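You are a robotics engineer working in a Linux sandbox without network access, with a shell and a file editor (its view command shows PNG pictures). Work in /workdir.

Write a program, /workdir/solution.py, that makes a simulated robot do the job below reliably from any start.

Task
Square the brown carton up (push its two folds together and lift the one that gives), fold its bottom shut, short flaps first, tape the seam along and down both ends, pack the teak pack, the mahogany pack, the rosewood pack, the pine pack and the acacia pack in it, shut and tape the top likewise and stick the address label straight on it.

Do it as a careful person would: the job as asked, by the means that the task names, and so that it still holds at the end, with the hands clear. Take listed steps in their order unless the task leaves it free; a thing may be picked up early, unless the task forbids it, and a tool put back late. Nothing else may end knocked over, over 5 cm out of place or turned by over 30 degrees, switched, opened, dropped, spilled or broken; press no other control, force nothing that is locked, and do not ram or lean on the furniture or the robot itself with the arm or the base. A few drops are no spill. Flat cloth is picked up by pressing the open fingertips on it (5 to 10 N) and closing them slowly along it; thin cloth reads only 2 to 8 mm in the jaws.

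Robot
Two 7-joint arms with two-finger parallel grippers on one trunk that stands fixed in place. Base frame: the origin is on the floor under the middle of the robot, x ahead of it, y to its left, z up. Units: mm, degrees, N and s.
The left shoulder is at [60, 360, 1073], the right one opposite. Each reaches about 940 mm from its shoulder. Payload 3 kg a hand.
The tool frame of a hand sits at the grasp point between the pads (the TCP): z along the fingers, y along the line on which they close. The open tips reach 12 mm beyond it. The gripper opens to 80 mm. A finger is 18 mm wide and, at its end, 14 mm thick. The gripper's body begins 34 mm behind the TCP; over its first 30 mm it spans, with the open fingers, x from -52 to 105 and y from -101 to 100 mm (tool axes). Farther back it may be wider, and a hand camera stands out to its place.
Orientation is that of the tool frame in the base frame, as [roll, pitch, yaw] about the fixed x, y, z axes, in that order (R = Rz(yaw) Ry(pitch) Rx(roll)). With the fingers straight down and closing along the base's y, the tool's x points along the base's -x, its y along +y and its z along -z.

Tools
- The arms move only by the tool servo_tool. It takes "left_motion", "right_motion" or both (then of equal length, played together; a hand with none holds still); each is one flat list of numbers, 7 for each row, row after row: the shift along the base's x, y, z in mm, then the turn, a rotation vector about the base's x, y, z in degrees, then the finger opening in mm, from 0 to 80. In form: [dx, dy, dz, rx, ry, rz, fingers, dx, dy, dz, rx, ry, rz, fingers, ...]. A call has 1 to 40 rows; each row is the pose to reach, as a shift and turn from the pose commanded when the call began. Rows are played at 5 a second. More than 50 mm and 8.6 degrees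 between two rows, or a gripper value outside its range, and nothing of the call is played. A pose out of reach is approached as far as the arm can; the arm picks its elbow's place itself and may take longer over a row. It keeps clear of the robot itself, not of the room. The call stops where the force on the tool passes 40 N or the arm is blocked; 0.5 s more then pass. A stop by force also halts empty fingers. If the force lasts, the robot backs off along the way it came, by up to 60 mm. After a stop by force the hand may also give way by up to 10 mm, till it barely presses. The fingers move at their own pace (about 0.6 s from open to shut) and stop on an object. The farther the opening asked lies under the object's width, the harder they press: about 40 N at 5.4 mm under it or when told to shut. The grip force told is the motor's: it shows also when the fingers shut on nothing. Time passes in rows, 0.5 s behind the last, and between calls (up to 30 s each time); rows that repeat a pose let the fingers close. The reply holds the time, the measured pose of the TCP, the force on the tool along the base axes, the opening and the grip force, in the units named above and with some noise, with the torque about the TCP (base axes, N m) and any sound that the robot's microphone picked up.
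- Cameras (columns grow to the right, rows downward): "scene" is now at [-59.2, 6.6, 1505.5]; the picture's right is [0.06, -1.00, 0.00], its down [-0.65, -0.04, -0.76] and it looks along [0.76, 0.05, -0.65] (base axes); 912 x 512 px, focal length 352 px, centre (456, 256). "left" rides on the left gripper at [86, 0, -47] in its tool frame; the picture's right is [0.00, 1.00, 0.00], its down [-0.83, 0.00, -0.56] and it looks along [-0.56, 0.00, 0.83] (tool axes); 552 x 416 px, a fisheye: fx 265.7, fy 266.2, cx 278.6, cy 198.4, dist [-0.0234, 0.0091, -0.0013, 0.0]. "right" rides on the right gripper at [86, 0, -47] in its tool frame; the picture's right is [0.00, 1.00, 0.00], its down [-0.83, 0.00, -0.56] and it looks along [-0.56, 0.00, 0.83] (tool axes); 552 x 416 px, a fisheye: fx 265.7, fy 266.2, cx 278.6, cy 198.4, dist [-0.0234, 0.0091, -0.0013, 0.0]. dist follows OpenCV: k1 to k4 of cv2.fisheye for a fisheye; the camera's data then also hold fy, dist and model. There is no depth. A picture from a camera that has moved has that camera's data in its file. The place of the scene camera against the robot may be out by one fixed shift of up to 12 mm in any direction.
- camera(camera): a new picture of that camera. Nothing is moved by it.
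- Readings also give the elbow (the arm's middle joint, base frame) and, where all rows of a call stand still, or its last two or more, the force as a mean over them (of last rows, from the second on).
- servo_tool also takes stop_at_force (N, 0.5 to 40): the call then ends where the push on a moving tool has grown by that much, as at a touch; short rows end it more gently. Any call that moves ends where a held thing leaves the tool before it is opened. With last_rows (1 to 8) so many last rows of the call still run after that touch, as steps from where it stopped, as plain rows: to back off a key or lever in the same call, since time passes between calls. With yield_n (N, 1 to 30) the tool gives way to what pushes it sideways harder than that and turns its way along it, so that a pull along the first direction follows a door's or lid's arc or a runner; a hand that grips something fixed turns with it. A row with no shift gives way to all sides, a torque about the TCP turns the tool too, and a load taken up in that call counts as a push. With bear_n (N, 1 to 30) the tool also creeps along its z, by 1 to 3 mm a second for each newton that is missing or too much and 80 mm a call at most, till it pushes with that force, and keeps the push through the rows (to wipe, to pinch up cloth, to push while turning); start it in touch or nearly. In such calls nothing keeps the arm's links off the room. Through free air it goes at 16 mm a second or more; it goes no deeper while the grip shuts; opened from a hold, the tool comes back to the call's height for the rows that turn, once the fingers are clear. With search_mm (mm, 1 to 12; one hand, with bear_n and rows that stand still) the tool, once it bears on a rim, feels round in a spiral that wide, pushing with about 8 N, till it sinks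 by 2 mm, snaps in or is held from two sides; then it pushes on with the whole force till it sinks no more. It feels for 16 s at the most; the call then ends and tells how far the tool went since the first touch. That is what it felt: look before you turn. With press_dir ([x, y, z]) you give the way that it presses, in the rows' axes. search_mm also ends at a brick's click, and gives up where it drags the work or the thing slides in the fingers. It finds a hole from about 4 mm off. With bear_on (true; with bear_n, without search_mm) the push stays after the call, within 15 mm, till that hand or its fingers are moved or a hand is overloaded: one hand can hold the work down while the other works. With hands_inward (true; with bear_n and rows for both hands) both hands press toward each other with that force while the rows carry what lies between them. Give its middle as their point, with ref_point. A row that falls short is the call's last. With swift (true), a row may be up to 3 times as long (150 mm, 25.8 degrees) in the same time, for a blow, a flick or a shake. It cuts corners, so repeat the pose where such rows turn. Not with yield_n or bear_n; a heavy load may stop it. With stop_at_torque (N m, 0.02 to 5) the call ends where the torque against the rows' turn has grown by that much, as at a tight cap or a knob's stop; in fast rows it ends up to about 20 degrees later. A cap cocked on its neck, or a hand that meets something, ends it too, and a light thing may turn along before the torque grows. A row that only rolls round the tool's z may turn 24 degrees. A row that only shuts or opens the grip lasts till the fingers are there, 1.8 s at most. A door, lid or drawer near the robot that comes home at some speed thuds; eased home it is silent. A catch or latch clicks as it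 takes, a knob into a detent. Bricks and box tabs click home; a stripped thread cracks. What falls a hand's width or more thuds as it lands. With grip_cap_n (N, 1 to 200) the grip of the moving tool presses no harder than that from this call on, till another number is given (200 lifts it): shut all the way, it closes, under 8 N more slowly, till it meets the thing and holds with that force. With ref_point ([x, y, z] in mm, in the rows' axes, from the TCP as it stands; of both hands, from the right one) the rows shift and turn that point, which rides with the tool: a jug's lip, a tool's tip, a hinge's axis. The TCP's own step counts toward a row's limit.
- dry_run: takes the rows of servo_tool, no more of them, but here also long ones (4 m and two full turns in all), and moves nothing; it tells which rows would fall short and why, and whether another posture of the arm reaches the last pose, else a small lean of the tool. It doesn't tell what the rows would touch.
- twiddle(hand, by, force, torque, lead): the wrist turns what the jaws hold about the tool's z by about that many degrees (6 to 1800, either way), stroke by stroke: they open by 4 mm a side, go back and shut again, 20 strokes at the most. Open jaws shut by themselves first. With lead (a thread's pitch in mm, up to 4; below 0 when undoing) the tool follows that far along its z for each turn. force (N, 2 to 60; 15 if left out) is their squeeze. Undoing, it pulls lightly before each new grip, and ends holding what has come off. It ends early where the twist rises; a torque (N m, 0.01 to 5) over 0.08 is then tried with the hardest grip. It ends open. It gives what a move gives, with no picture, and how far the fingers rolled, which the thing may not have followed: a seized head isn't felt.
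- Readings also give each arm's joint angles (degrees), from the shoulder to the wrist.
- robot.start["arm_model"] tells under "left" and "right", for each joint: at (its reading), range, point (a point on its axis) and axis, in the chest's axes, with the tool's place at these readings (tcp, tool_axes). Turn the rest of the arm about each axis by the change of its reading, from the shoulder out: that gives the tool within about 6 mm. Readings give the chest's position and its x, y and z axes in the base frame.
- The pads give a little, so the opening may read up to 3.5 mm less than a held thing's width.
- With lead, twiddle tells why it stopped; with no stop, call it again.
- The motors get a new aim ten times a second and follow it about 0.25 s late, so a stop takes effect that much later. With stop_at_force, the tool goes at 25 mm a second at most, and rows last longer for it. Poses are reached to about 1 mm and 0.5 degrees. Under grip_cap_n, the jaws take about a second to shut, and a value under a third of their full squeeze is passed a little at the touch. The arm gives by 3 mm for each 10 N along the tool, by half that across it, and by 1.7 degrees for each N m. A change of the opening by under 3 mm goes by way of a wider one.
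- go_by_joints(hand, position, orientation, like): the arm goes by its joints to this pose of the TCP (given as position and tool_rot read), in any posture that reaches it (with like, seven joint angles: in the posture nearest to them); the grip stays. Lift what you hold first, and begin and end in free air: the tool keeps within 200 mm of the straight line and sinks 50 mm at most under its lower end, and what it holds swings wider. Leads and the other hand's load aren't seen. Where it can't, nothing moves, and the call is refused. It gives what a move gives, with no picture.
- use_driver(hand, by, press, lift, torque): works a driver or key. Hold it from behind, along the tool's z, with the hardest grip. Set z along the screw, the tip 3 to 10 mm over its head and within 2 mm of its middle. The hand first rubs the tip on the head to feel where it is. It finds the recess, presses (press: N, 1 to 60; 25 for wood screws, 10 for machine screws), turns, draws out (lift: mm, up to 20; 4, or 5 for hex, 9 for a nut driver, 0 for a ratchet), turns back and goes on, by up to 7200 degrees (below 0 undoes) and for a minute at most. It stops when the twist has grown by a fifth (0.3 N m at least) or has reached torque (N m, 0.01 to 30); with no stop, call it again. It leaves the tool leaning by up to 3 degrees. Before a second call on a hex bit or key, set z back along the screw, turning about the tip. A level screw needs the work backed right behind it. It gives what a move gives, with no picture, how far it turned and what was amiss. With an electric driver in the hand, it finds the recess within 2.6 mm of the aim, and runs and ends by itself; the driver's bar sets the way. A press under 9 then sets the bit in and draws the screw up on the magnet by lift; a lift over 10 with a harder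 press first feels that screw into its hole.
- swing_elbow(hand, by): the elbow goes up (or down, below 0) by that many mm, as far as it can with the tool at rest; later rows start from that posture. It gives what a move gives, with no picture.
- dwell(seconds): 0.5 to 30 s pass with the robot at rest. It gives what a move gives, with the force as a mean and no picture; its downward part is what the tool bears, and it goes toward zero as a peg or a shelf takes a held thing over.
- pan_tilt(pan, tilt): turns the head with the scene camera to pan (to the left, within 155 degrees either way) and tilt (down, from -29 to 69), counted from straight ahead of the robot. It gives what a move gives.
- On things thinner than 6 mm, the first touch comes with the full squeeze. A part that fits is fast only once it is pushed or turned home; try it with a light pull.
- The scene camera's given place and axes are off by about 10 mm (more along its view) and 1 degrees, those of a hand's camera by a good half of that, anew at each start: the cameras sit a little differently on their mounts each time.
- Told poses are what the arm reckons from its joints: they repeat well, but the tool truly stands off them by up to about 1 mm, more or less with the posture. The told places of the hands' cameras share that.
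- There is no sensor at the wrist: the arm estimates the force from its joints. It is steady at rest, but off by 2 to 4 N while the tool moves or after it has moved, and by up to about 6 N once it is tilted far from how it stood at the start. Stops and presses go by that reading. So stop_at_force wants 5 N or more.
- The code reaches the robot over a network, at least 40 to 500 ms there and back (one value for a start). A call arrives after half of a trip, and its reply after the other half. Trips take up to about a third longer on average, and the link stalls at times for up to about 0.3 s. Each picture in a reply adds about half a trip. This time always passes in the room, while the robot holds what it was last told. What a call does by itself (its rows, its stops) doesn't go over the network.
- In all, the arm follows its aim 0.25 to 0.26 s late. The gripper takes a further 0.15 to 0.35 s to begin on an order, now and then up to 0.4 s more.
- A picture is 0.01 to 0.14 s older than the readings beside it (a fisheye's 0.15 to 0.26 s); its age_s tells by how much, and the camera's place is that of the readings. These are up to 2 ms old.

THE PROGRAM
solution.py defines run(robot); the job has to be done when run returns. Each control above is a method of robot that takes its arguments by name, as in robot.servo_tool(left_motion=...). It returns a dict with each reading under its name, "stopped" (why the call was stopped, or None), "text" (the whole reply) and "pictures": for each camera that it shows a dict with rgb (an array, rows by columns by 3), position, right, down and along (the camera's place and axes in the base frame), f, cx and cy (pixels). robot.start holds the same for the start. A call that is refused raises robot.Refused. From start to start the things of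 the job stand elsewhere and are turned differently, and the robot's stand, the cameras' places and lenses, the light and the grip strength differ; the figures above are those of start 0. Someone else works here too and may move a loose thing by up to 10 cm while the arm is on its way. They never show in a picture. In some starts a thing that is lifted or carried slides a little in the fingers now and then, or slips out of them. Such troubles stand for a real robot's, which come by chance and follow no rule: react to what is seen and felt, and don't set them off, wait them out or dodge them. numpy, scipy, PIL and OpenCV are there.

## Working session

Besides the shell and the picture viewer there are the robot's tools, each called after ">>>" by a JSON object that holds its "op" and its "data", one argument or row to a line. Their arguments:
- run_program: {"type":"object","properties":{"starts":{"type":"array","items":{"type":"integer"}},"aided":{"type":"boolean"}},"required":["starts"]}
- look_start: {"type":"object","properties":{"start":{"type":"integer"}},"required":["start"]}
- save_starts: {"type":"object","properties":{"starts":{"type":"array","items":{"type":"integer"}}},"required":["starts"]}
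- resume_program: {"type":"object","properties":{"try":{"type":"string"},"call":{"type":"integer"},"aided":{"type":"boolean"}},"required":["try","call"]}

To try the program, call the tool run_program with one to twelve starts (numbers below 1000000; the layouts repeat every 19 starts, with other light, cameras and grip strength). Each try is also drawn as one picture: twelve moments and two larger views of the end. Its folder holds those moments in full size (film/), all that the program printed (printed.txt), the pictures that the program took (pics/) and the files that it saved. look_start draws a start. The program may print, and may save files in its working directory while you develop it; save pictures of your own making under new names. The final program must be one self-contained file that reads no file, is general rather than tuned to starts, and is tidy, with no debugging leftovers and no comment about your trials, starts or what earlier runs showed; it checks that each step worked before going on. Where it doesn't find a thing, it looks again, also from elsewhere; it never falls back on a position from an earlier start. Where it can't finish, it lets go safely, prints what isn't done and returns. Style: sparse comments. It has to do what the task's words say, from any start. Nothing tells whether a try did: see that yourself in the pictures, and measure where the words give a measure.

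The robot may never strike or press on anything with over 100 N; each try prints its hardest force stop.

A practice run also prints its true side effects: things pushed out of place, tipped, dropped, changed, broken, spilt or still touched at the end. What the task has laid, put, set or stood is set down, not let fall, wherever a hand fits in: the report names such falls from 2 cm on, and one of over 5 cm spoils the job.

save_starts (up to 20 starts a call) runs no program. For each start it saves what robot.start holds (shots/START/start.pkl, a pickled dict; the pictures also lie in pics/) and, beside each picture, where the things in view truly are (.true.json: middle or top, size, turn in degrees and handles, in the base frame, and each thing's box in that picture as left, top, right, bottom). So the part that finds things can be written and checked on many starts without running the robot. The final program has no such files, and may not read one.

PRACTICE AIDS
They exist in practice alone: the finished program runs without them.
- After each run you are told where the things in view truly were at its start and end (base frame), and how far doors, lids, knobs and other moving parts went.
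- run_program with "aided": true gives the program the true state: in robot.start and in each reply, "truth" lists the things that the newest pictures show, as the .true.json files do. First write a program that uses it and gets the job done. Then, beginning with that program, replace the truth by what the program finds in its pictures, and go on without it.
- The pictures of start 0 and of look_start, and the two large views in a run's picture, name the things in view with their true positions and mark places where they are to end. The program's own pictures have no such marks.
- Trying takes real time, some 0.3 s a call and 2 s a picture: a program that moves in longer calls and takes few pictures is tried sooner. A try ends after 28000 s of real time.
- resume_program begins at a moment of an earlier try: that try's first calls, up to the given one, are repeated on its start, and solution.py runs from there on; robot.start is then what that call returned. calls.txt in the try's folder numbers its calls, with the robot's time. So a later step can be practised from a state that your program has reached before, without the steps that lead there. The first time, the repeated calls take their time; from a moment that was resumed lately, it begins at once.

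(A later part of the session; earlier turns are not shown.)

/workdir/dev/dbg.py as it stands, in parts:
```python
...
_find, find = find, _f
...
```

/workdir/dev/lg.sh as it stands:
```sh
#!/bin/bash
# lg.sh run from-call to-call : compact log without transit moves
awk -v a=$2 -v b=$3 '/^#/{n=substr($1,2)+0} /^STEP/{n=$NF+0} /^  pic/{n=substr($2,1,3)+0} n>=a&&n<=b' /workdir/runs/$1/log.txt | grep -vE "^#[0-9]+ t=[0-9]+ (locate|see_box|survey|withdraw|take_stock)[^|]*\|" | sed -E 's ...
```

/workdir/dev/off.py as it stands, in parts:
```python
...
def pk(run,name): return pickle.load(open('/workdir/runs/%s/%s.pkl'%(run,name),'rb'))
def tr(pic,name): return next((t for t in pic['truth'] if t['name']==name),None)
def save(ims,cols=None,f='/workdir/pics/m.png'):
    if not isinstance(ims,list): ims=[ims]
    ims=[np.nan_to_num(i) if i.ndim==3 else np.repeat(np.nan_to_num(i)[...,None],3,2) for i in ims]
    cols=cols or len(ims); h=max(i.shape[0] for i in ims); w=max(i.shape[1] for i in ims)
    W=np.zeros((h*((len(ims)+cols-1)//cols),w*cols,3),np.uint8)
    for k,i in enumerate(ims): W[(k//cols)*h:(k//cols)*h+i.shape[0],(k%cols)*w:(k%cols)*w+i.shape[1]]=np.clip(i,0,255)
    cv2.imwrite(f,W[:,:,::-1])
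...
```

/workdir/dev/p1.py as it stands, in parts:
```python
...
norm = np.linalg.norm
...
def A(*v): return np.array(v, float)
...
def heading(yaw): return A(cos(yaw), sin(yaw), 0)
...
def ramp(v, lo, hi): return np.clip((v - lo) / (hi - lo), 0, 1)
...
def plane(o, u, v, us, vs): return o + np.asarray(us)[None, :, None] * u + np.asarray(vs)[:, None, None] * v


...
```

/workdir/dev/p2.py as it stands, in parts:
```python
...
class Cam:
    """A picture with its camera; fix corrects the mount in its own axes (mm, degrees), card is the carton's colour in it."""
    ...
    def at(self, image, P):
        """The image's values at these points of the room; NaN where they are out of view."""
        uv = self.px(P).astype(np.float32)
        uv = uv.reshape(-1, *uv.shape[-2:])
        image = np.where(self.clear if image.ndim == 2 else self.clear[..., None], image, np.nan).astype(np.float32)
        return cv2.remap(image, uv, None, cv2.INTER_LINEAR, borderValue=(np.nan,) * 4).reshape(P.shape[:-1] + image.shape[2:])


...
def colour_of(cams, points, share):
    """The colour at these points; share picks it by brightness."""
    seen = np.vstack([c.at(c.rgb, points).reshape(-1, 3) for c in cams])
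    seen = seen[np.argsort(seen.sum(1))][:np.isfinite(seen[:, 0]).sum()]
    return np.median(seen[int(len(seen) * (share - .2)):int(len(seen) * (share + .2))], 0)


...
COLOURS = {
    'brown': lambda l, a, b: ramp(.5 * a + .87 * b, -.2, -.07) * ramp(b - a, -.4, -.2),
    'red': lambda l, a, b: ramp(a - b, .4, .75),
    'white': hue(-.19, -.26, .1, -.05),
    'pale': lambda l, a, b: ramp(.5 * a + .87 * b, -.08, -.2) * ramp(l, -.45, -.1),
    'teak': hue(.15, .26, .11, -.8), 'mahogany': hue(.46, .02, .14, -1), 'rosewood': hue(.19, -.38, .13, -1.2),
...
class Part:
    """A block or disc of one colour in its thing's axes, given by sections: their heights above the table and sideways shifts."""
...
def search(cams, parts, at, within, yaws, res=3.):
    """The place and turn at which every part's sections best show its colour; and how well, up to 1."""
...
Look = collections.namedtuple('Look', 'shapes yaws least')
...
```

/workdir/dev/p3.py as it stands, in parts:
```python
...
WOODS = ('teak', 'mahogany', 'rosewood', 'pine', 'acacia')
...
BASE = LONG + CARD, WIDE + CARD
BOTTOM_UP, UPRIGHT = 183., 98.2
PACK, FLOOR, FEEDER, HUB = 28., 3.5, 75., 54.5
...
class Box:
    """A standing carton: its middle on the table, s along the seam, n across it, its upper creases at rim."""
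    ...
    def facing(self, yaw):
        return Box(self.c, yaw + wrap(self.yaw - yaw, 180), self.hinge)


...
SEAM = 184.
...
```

```bash
cd /workdir/dev && for a in "424 492 530" "434 545 575" "419 405 425" "424 348 366"; do set -- $a; echo "== $1"; ./lg.sh 067_start$1 $2 $3 150 | grep -E "find (teak|mah|ros|pine|aca)|!!|TROUBLE|move_pack:12[0-9][0-9].*/[1-9]|stow.*thud" | grep -v "!!" | head -8; done; echo; for r in ../runs/067_*; do echo -n "$(basename $r): "; grep -E "lay_strip:1032" $r/log.txt | sed -E 's/.*heard: //; s/^#.*/-/' | tr '\n' '|'; echo; done; grep -h "pic.*stow" ../runs/067_start418/log.txt | cut -c1-60
```

```text
== 424
#492 t=978 move_pack:1221 | l [813 200 815] g[0.6 -0.3 0.2] F[-3 0 -1] 45.5/44
#494 t=981 stow:1233 | l [811 198 974] g[0 0 0] F[-1 0 -3] 0.0/30 heard: thud
TROUBLE Trouble('stopped in row 2 (left hand): the held thing left the tool; the commanded pose is now the measured one')
 find rosewood/on edge x1 score 0.79 fit 0.85 [784.7 178.3] 73.9 err [-0.3 0.3] 0.9
 find rosewood/on edge x1 score 0.78 fit 0.81 [784.7 177.7] 73.1 err [-0.3 -0.3] 0.1
 find rosewood/on edge x1 score 0.77 fit 0.82 [784.7 177.9] 73.0 err [-0.3 -0.1] -0.0
 find rosewood/lying x1 score 0.81 fit 0.87 [760.3 185.2] 72.9 err [-0.7 0.2] -0.1
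== 434
#547 t=916 stow:1233 | l [673 90 975] g[0 0 0] F[-1 -2 -1] 0.0/18 heard: thud
TROUBLE Trouble('stopped in row 8 (left hand): the held thing left the tool; the commanded pose is now the measured one')
 find acacia/lying x1 score 0.81 fit 0.89 [681.6 180.6] -83.7 err [-0.4 -0.4] 0.3
 find acacia/lying x1 score 0.83 fit 0.76 [681.6 180.8] -84.0 err [-0.4 -0.2] 0.0
 find acacia/lying x1 score 0.81 fit 0.76 [681.6 180.7] -84.0 err [-0.4 -0.3] -0.0
== 419
 find rosewood/lying x1 score 0.85 fit 0.64 [752.6 438.7] 52.1 err [0.6 -0.3] 0.1
 find rosewood/lying x1 score 0.86 fit 0.52 [752.3 439.8] 51.7 err [0.3 0.8] -0.3
#415 t=773 move_pack:1218 | l [752 440 764] g[-0.8 0.2 -0.5] F[-2 -1 1] 0.0/26
TROUBLE Trouble("the rosewood pack isn't between the fingers")
== 424
 find teak/lying x1 score 0.85 fit 0.83 [581 299.1] -93.4 err [-0 0.1] 0.6
 find teak/lying x1 score 0.83 fit 0.54 [581.8 298.7] -94.5 err [0.8 -0.3] -0.5
#356 t=734 move_pack:1218 | l [582 298 764] g[0.6 -0.2 -0.5] F[0 -1 1] 0.0/34
TROUBLE Trouble("the teak pack isn't between the fingers")

067_start418: rip, rip|rip, rip|rip, rip, snap, rip|rip, rip|
067_start419: rip, rip|rip, rip|rip, rip|rip, rip|
067_start420: rip, rip|rip, rip|
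067_start421: rip|rip, rip|rip, rip, snap, rip|rip, rip, snap, rip|
067_start422: rip, rip|rip, rip|rip, rip, snap, rip|rip, rip, snap, rip|
067_start424: rip, rip|rip, rip|rip, rip|rip, rip|
067_start427: rip, rip|rip, rip|
067_start428: rip, rip|rip, rip|rip, rip|rip, rip, snap, rip|
067_start431: rip, rip|rip|rip, rip, snap, rip|rip, rip|
067_start434: rip, rip|rip, rip|rip, rip, snap, rip|rip, rip|
067_start435: rip, rip|rip, rip|rip, rip, snap, rip|rip, rip|
067_start436: rip|rip, rip|rip, rip, snap, rip|rip, rip, snap, rip|
  pic 361l stow:1258<move_pack:1222 back B 90.1; back T -0.7
  pic 398l stow:1258<move_pack:1222 back B 90.1; back T -1.4
  pic 430l stow:1258<move_pack:1222 back B 90.1; back T -1.5
  pic 476l stow:1258<move_pack:1222 back B 90.0; back T -1.5
  pic 508l stow:1258<move_pack:1222 ac [708.0, -23.0, 814.0]
```

```bash
cd /workdir/dev && cat off.py | head -40; for s in 418 422 419; do grep -E "pic.*taped" ../runs/067_start$s/log.txt | cut -c1-14 | tr '\n' ' '; echo; done; ./lg.sh 067_start418 600 650 150 | grep -A6 -B3 "lay_strip:1032" | head -24
```

```text
import glob, os, time, json, pickle
for f in ('p1','p2','p3'): exec(open('/workdir/dev/%s.py'%f).read())
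def pk(run,name): return pickle.load(open('/workdir/runs/%s/%s.pkl'%(run,name),'rb'))
def tr(pic,name): return next((t for t in pic['truth'] if t['name']==name),None)
def save(ims,cols=None,f='/workdir/pics/m.png'):
    if not isinstance(ims,list): ims=[ims]
    ims=[np.nan_to_num(i) if i.ndim==3 else np.repeat(np.nan_to_num(i)[...,None],3,2) for i in ims]
    cols=cols or len(ims); h=max(i.shape[0] for i in ims); w=max(i.shape[1] for i in ims)
    W=np.zeros((h*((len(ims)+cols-1)//cols),w*cols,3),np.uint8)
    for k,i in enumerate(ims): W[(k//cols)*h:(k//cols)*h+i.shape[0],(k%cols)*w:(k%cols)*w+i.shape[1]]=np.clip(i,0,255)
    cv2.imwrite(f,W[:,:,::-1])
def fixes(run):
    f='/workdir/runs/%s/fix.pkl'%run
    if not os.path.exists(f):
        pickle.dump({h:mount_error([pk(run,os.path.basename(g)[:-4]) for g in sorted(glob.glob('/workdir/runs/%s/c%s?.pkl'%(run,h)))])[0] for h in 'lr'},open(f,'wb'))
    return pickle.load(open(f,'rb'))
def truths(run,pat='*'):
    T={}
    for g in sorted(glob.glob('/workdir/runs/%s/%s.pkl'%(run,pat))):
        if 'fix' in g: continue
        for t in pickle.load(open(g,'rb')).get('truth') or []: T[t['name']]=t
    return T
def shot(n,c):
    f='/workdir/shots/%d/pics/000_%s'%(n,c); d=json.load(open(f+'.json')); d['rgb']=cv2.imread(f+'.png')[:,:,::-1].copy(); d['position']=A(*d['position']); return d
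_T={}
def cam(run,name,h):
    if (run,h) not in _T:
        names=['s0'] if h=='s' else [os.path.basename(g)[:-4] for g in sorted(glob.glob('/workdir/runs/%s/c%s?.pkl'%(run,h)))]
        fx=fixes(run).get(h,np.zeros(6)); cs=[Cam(pk(run,n),fx) for n in names]
        _T[run,h]=fx,table_colour(cs,cs[0].eye[1])
    return Cam(pk(run,name),*_T[run,h])
def draw(c,parts,at,yaw,s=2,crop=True):
    im=cv2.resize(c.rgb,None,fx=s,fy=s,interpolation=cv2.INTER_CUBIC); Q=rot(Z,yaw); U=[]
    for p in parts:
        for uv in c.px(p.outline((c.eye-at*FLAT)@Q)[0]@Q.T+at*FLAT):
            uv=(uv+.5)*s-.5; U.append(uv); cv2.circle(im,tuple(int(round(v)) for v in uv),1,(0,255,0),-1)
    lo=np.maximum(np.min(U,0)-30,0).astype(int); hi=(np.max(U,0)+30).astype(int)
    im=im[lo[1]:hi[1],lo[0]:hi[0]] if crop else im
    return im[::-1,::-1] if c.dist is not None else im
np.set_printoptions(precision=1, suppress=True, linewidth=200)
  pic 180r tap   pic 263r tap   pic 610r tap   pic 691r tap 
  pic 182r tap   pic 265r tap   pic 614r tap   pic 695r tap 
  pic 177r tap   pic 258r tap   pic 651r tap   pic 731r tap 
```

```bash
cd /workdir/dev && cat > v1.py <<'E'
exec(open('off.py').read())
def pc(run,n):
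    p=pk(run,n); return Cam(p,p['fix'],p['card']),p
ims=[]
for run,ns in (('067_start418',('610r','691r')),('067_start422',('614r','695r')),('067_start419',('651r','731r'))):
    for n in ns:
        c,p=pc(run,n); t=tr(p,'brown carton inside'); 
        t0=tr(p,'brown carton')
        if t: cc=A(*t['top'])
        else: cc=A(*t0['centre'])+heading(t0['yaw']+90)*87
        box=Box(cc,(t or t0)['yaw'],UPRIGHT).facing(SEAM)
        top=c.at(c.rgb,plane(box.top,box.n,box.s,np.arange(-50,50,.5),np.arange(60,123.25,.5)))
        wall=c.at(c.rgb,plane(box.top+box.s*BASE[0],box.n,-Z,np.arange(-50,50,.5),np.arange(0,104,.5)))
        im=np.vstack([top,wall])*1.3
        for d in range(0,104,20): im[len(top)+2*d,:12]=255
        ims.append(im)
save(ims)
E
python3 v1.py
```

```text
(no output)
```

View /workdir/pics/m.png

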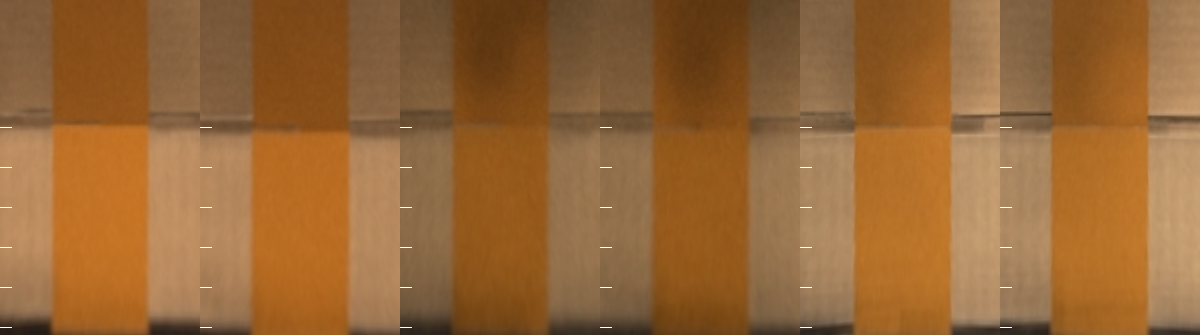

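```bash
cd /workdir/dev && cat > v2.py <<'E'
exec(open('off.py').read())
import re
def pc(run,n):
    p=pk(run,n); return Cam(p,p['fix'],p['card']),p
def insides(run): return re.findall(r'pic (\d+[lr]) stow', open('/workdir/runs/%s/log.txt'%run).read())
if __name__=='__main__':
    ims=[]
    for run in ('067_start418','067_start422','067_start428'):
        for n in insides(run):
            c,p=pc(run,n); ims.append(c.rgb[0:215,130:430][::-1,::-1])
    save(ims,5)
E
python3 v2.py
```

```text
(no output)
```

View /workdir/pics/m.png

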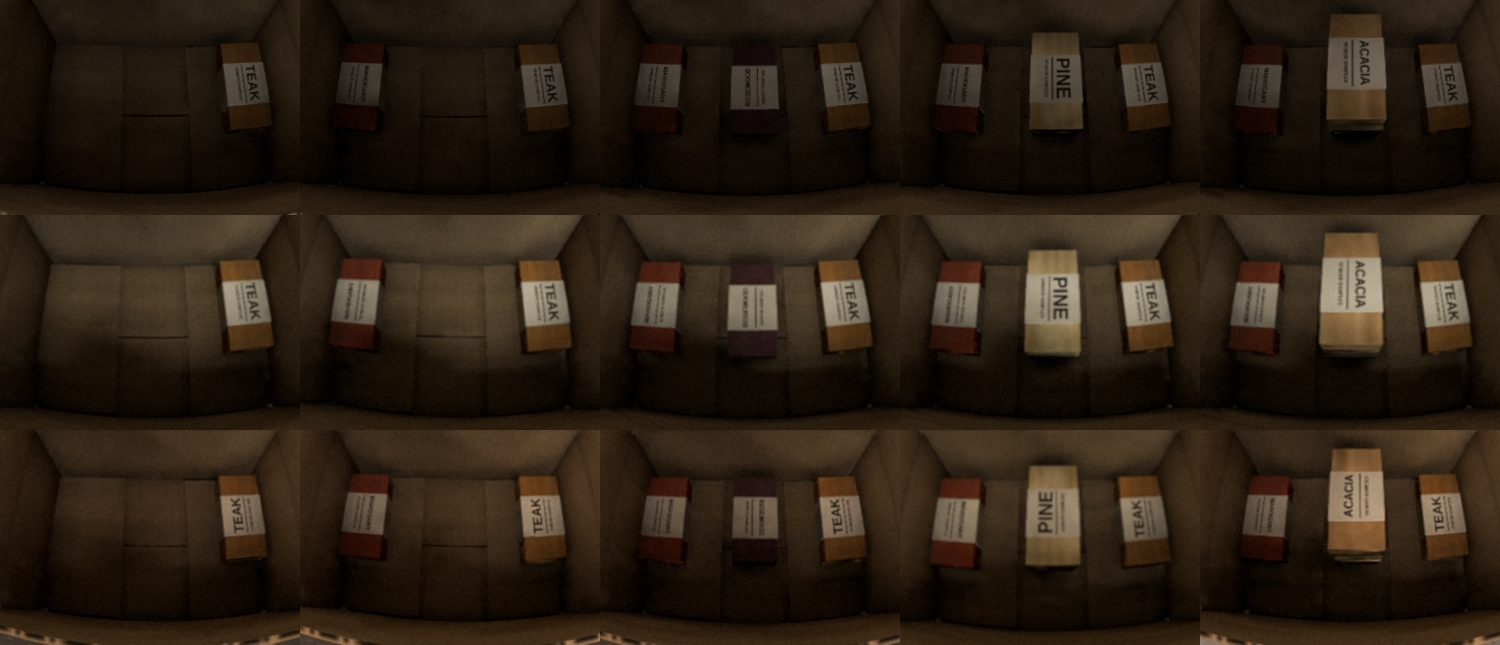

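```bash
cd /workdir/dev
cat > v3.py <<'E'
from v2 import *
import sys
def level(wood,k):
    top=FLOOR+PACK*k
    return [Part(colour,(u,0),(size,46),(top-26,top)) for colour,u,size in ((wood,-35.5,25),('white',0,47),(wood,35.5,25))]
def boxof(p):
    t=tr(p,'brown carton inside'); return Box(A(*t['top']),t['yaw'],UPRIGHT).facing(90)
def lit(p,box):
    c=Cam(p,p['fix'])
    card=colour_of([c],plane(box.c+Z*7,box.s,box.n,range(-115,116,5),range(-20,81,5)),.4)
    gain=90/card.mean()
    return Cam({**p,'rgb':p['rgb']*np.float32(gain)},p['fix'],card*gain),card
if __name__=='__main__':
  for s in sys.argv[1:]:
    run='067_start'+s
    for wood,n in zip(WOODS,insides(run)):
        p=pk(run,n); box=boxof(p); c,card=lit(p,box); t=tr(p,wood+' pack')
        P=A(*t['centre']); u=heading(t['yaw'])
        tint=np.dstack(c.tint)
        w=np.median(c.at(tint,plane(P+Z*14,u,np.cross(Z,u),[-40,-35,-30,30,35,40],[-12,0,12])).reshape(-1,3),0)
        wh=np.median(c.at(tint,plane(P+Z*14,u,np.cross(Z,u),range(-18,19,4),range(-18,19,4))).reshape(-1,3),0)
        f=find([c],Look({k:level(wood,k) for k in (1,2,3)},range(-90,90,8),.2),box.c,(80,115))
        print(s,wood[:3],card,w.round(2).tolist() and ' '.join('%.2f'%v for v in (*w,*wh)),f and '%d %.2f %s'%(f.shape,f.score,(f.at-P)[:2]))
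E
python3 v3.py 418 422 428 431
```

```text
418 tea [30.5 21.9 12.5] 0.18 0.17 0.41 1.04 -0.20 -0.35 None
418 mah [29.3 20.  11.1] -0.63 0.73 0.04 0.81 -0.24 -0.36 None
418 ros [27.2 18.8 10.8] -0.46 0.39 -0.48 1.11 -0.22 -0.32 1 0.20 [0.6 0. ]
418 pin [30.9 22.1 12.7] 0.83 -0.09 -0.05 1.13 -0.20 -0.33 2 0.31 [-1.6  1.3]
418 aca [31.4 22.5 12.8] 0.83 0.01 0.00 1.33 -0.20 -0.34 3 0.24 [-1.8  0.7]
422 tea [63.7 49.1 31.9] 0.11 0.15 0.32 0.88 -0.17 -0.23 1 0.37 [ 1.3 -3.2]
422 mah [69.4 52.4 33.7] -0.58 0.52 0.11 0.64 -0.18 -0.23 1 0.39 [2.3 2.2]
422 ros [57.6 42.3 28. ] -0.26 0.21 -0.37 1.01 -0.21 -0.20 1 0.52 [-0.1 -1. ]
422 pin [66.8 50.8 33.2] 0.69 -0.08 0.02 0.93 -0.18 -0.22 None
422 aca [68.1 51.4 33.6] 0.52 0.01 0.08 1.06 -0.19 -0.23 3 0.38 [ 0.6 -0.6]
428 tea [51.3 35.  20.5] 0.23 0.15 0.35 0.99 -0.19 -0.27 1 0.35 [ 1.7 -5.6]
428 mah [57.9 39.4 23.5] -0.53 0.60 0.09 0.61 -0.19 -0.25 1 0.23 [1.4 1.1]
428 ros [44.1 29.7 17.7] -0.37 0.33 -0.41 0.94 -0.19 -0.23 1 0.23 [-1.  -0.1]
428 pin [60.9 43.2 26.3] 0.66 -0.09 0.01 0.93 -0.18 -0.23 2 0.24 [-1.2  0.8]
428 aca [57.4 39.6 22.9] 0.73 0.02 0.04 1.17 -0.19 -0.28 3 0.31 [ 0.9 -1.7]
431 tea [45.5 35.  22.9] 0.26 0.17 0.32 1.02 -0.16 -0.26 1 0.41 [ 1.7 -1.5]
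431 mah [40.4 30.4 19.5] -0.65 0.68 0.10 0.59 -0.18 -0.26 None
431 ros [36.8 26.4 19.1] -0.35 0.28 -0.32 0.96 -0.21 -0.15 None
431 pin [43.1 32.8 21.2] 0.66 -0.07 -0.01 0.96 -0.17 -0.26 2 0.28 [-0.7 -0.3]
431 aca [44.7 33.3 21.3] 0.69 0.00 0.05 1.17 -0.19 -0.28 3 0.33 [-0.3  0. ]
```

```bash
cd /workdir/dev && cat > v4.py <<'E'
from v2 import *
import sys
from v3 import boxof
COLOURS.update({
 'band': lambda l,a,b: ramp(.5*a+.87*b,-.1,-.22)*ramp(a,.05,-.05)*ramp(l,-.3,0),
 'dim teak': lambda l,a,b: ramp(b,.12,.24)*ramp(a,.45,.33)*ramp(l,-.7,-.4),
 'dim mahogany': lambda l,a,b: ramp(a-b,.18,.36)*ramp(b,-.25,-.12),
 'dim rosewood': lambda l,a,b: ramp(b,-.12,-.26)*ramp(a,0,.1),
 'dim pine': lambda l,a,b: ramp(l,.1,.4)*ramp(b,-.2,-.1)*ramp(a,-.01,-.06),
 'dim acacia': lambda l,a,b: ramp(l,.1,.4)*ramp(b,-.16,-.06)*ramp(a,-.07,-.02)*ramp(b,.25,.15)})
def level(wood,k):
    top=FLOOR+PACK*k
    return [Part(colour,(u,0),(size,46),top) for colour,u,size in (('dim '+wood,-35.5,25),('band',0,47),('dim '+wood,35.5,25))]
def lit(p,box):
    c=Cam(p,p['fix'])
    card=colour_of([c],plane(box.c+Z*7,box.s,box.n,range(-115,116,5),range(-20,81,5)),.4)
    gain=90/card.mean()
    return Cam({**p,'rgb':cv2.GaussianBlur(p['rgb']*np.float32(gain),(0,0),1)},p['fix'],card*gain),card
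if __name__=='__main__':
  for s in sys.argv[1:]:
    run='067_start'+s; out=[]; false=[]
    ns=insides(run)
    for k,(wood,n) in enumerate(zip(WOODS,ns)):
        p=pk(run,n); box=boxof(p); c,card=lit(p,box); t=tr(p,wood+' pack')
        P=A(*t['centre'])
        f=find([c],Look({k:level(wood,k) for k in (1,2,3)},range(-90,90,8),.05),box.c,(70,105))
        out.append(f and '%d %.2f %.0f'%(f.shape,f.score,norm((f.at-P)[:2])))
        if k<4: false.append('%.2f'%max(search([c],level(WOODS[k+1],j),box.c,(70,105),range(-90,90,8))[0] for j in (1,2,3)))
    print(s,out,'absent',false)
E
(python3 v4.py 418 419 420 421 422 > a.txt &  python3 v4.py 424 428 431 434 435 436 > b.txt; wait); cat a.txt b.txt
```

```text
418 ['1 0.86 1', '1 0.88 2', '1 0.92 0', '2 0.89 2', '3 0.95 1'] absent ['0.16', '0.19', '0.33', '0.19']
419 ['1 0.76 3', '1 0.87 3', '1 0.87 1', '2 0.79 1', '3 0.92 1'] absent ['0.16', '0.16', '0.24', '0.26']
420 ['1 0.89 2', '1 0.86 4', '1 0.86 1', '2 0.90 1', '3 0.86 1'] absent ['0.16', '0.16', '0.43', '0.19']
421 ['1 0.84 2', '1 0.88 3', '1 0.91 1', '2 0.93 0', '3 0.81 1'] absent ['0.16', '0.17', '0.42', '0.19']
422 ['1 0.84 2', '1 0.89 2', '1 0.90 1', '2 0.91 1', '3 0.94 1'] absent ['0.17', '0.17', '0.27', '0.24']
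424 ['1 0.82 0', '1 0.90 1', '1 0.88 1', '2 0.89 1', '3 0.61 1'] absent ['0.16', '0.16', '0.42', '0.26']
428 ['1 0.85 2', '1 0.87 1', '1 0.87 1', '2 0.90 1', '3 0.92 2'] absent ['0.16', '0.16', '0.27', '0.19']
431 ['1 0.82 2', '1 0.88 2', '1 0.88 0', '2 0.78 0', '3 0.90 0'] absent ['0.16', '0.16', '0.38', '0.25']
434 ['1 0.82 2', '1 0.90 0', '1 0.93 1', '2 0.91 2', '3 0.95 1'] absent ['0.17', '0.17', '0.35', '0.20']
435 ['1 0.84 3', '1 0.88 1', '1 0.93 1', '2 0.89 0', '3 0.93 1'] absent ['0.16', '0.16', '0.47', '0.21']
436 ['1 0.83 0', '1 0.89 1', '1 0.94 1', '2 0.90 1', '3 0.89 1'] absent ['0.17', '0.16', '0.32', '0.20']
```

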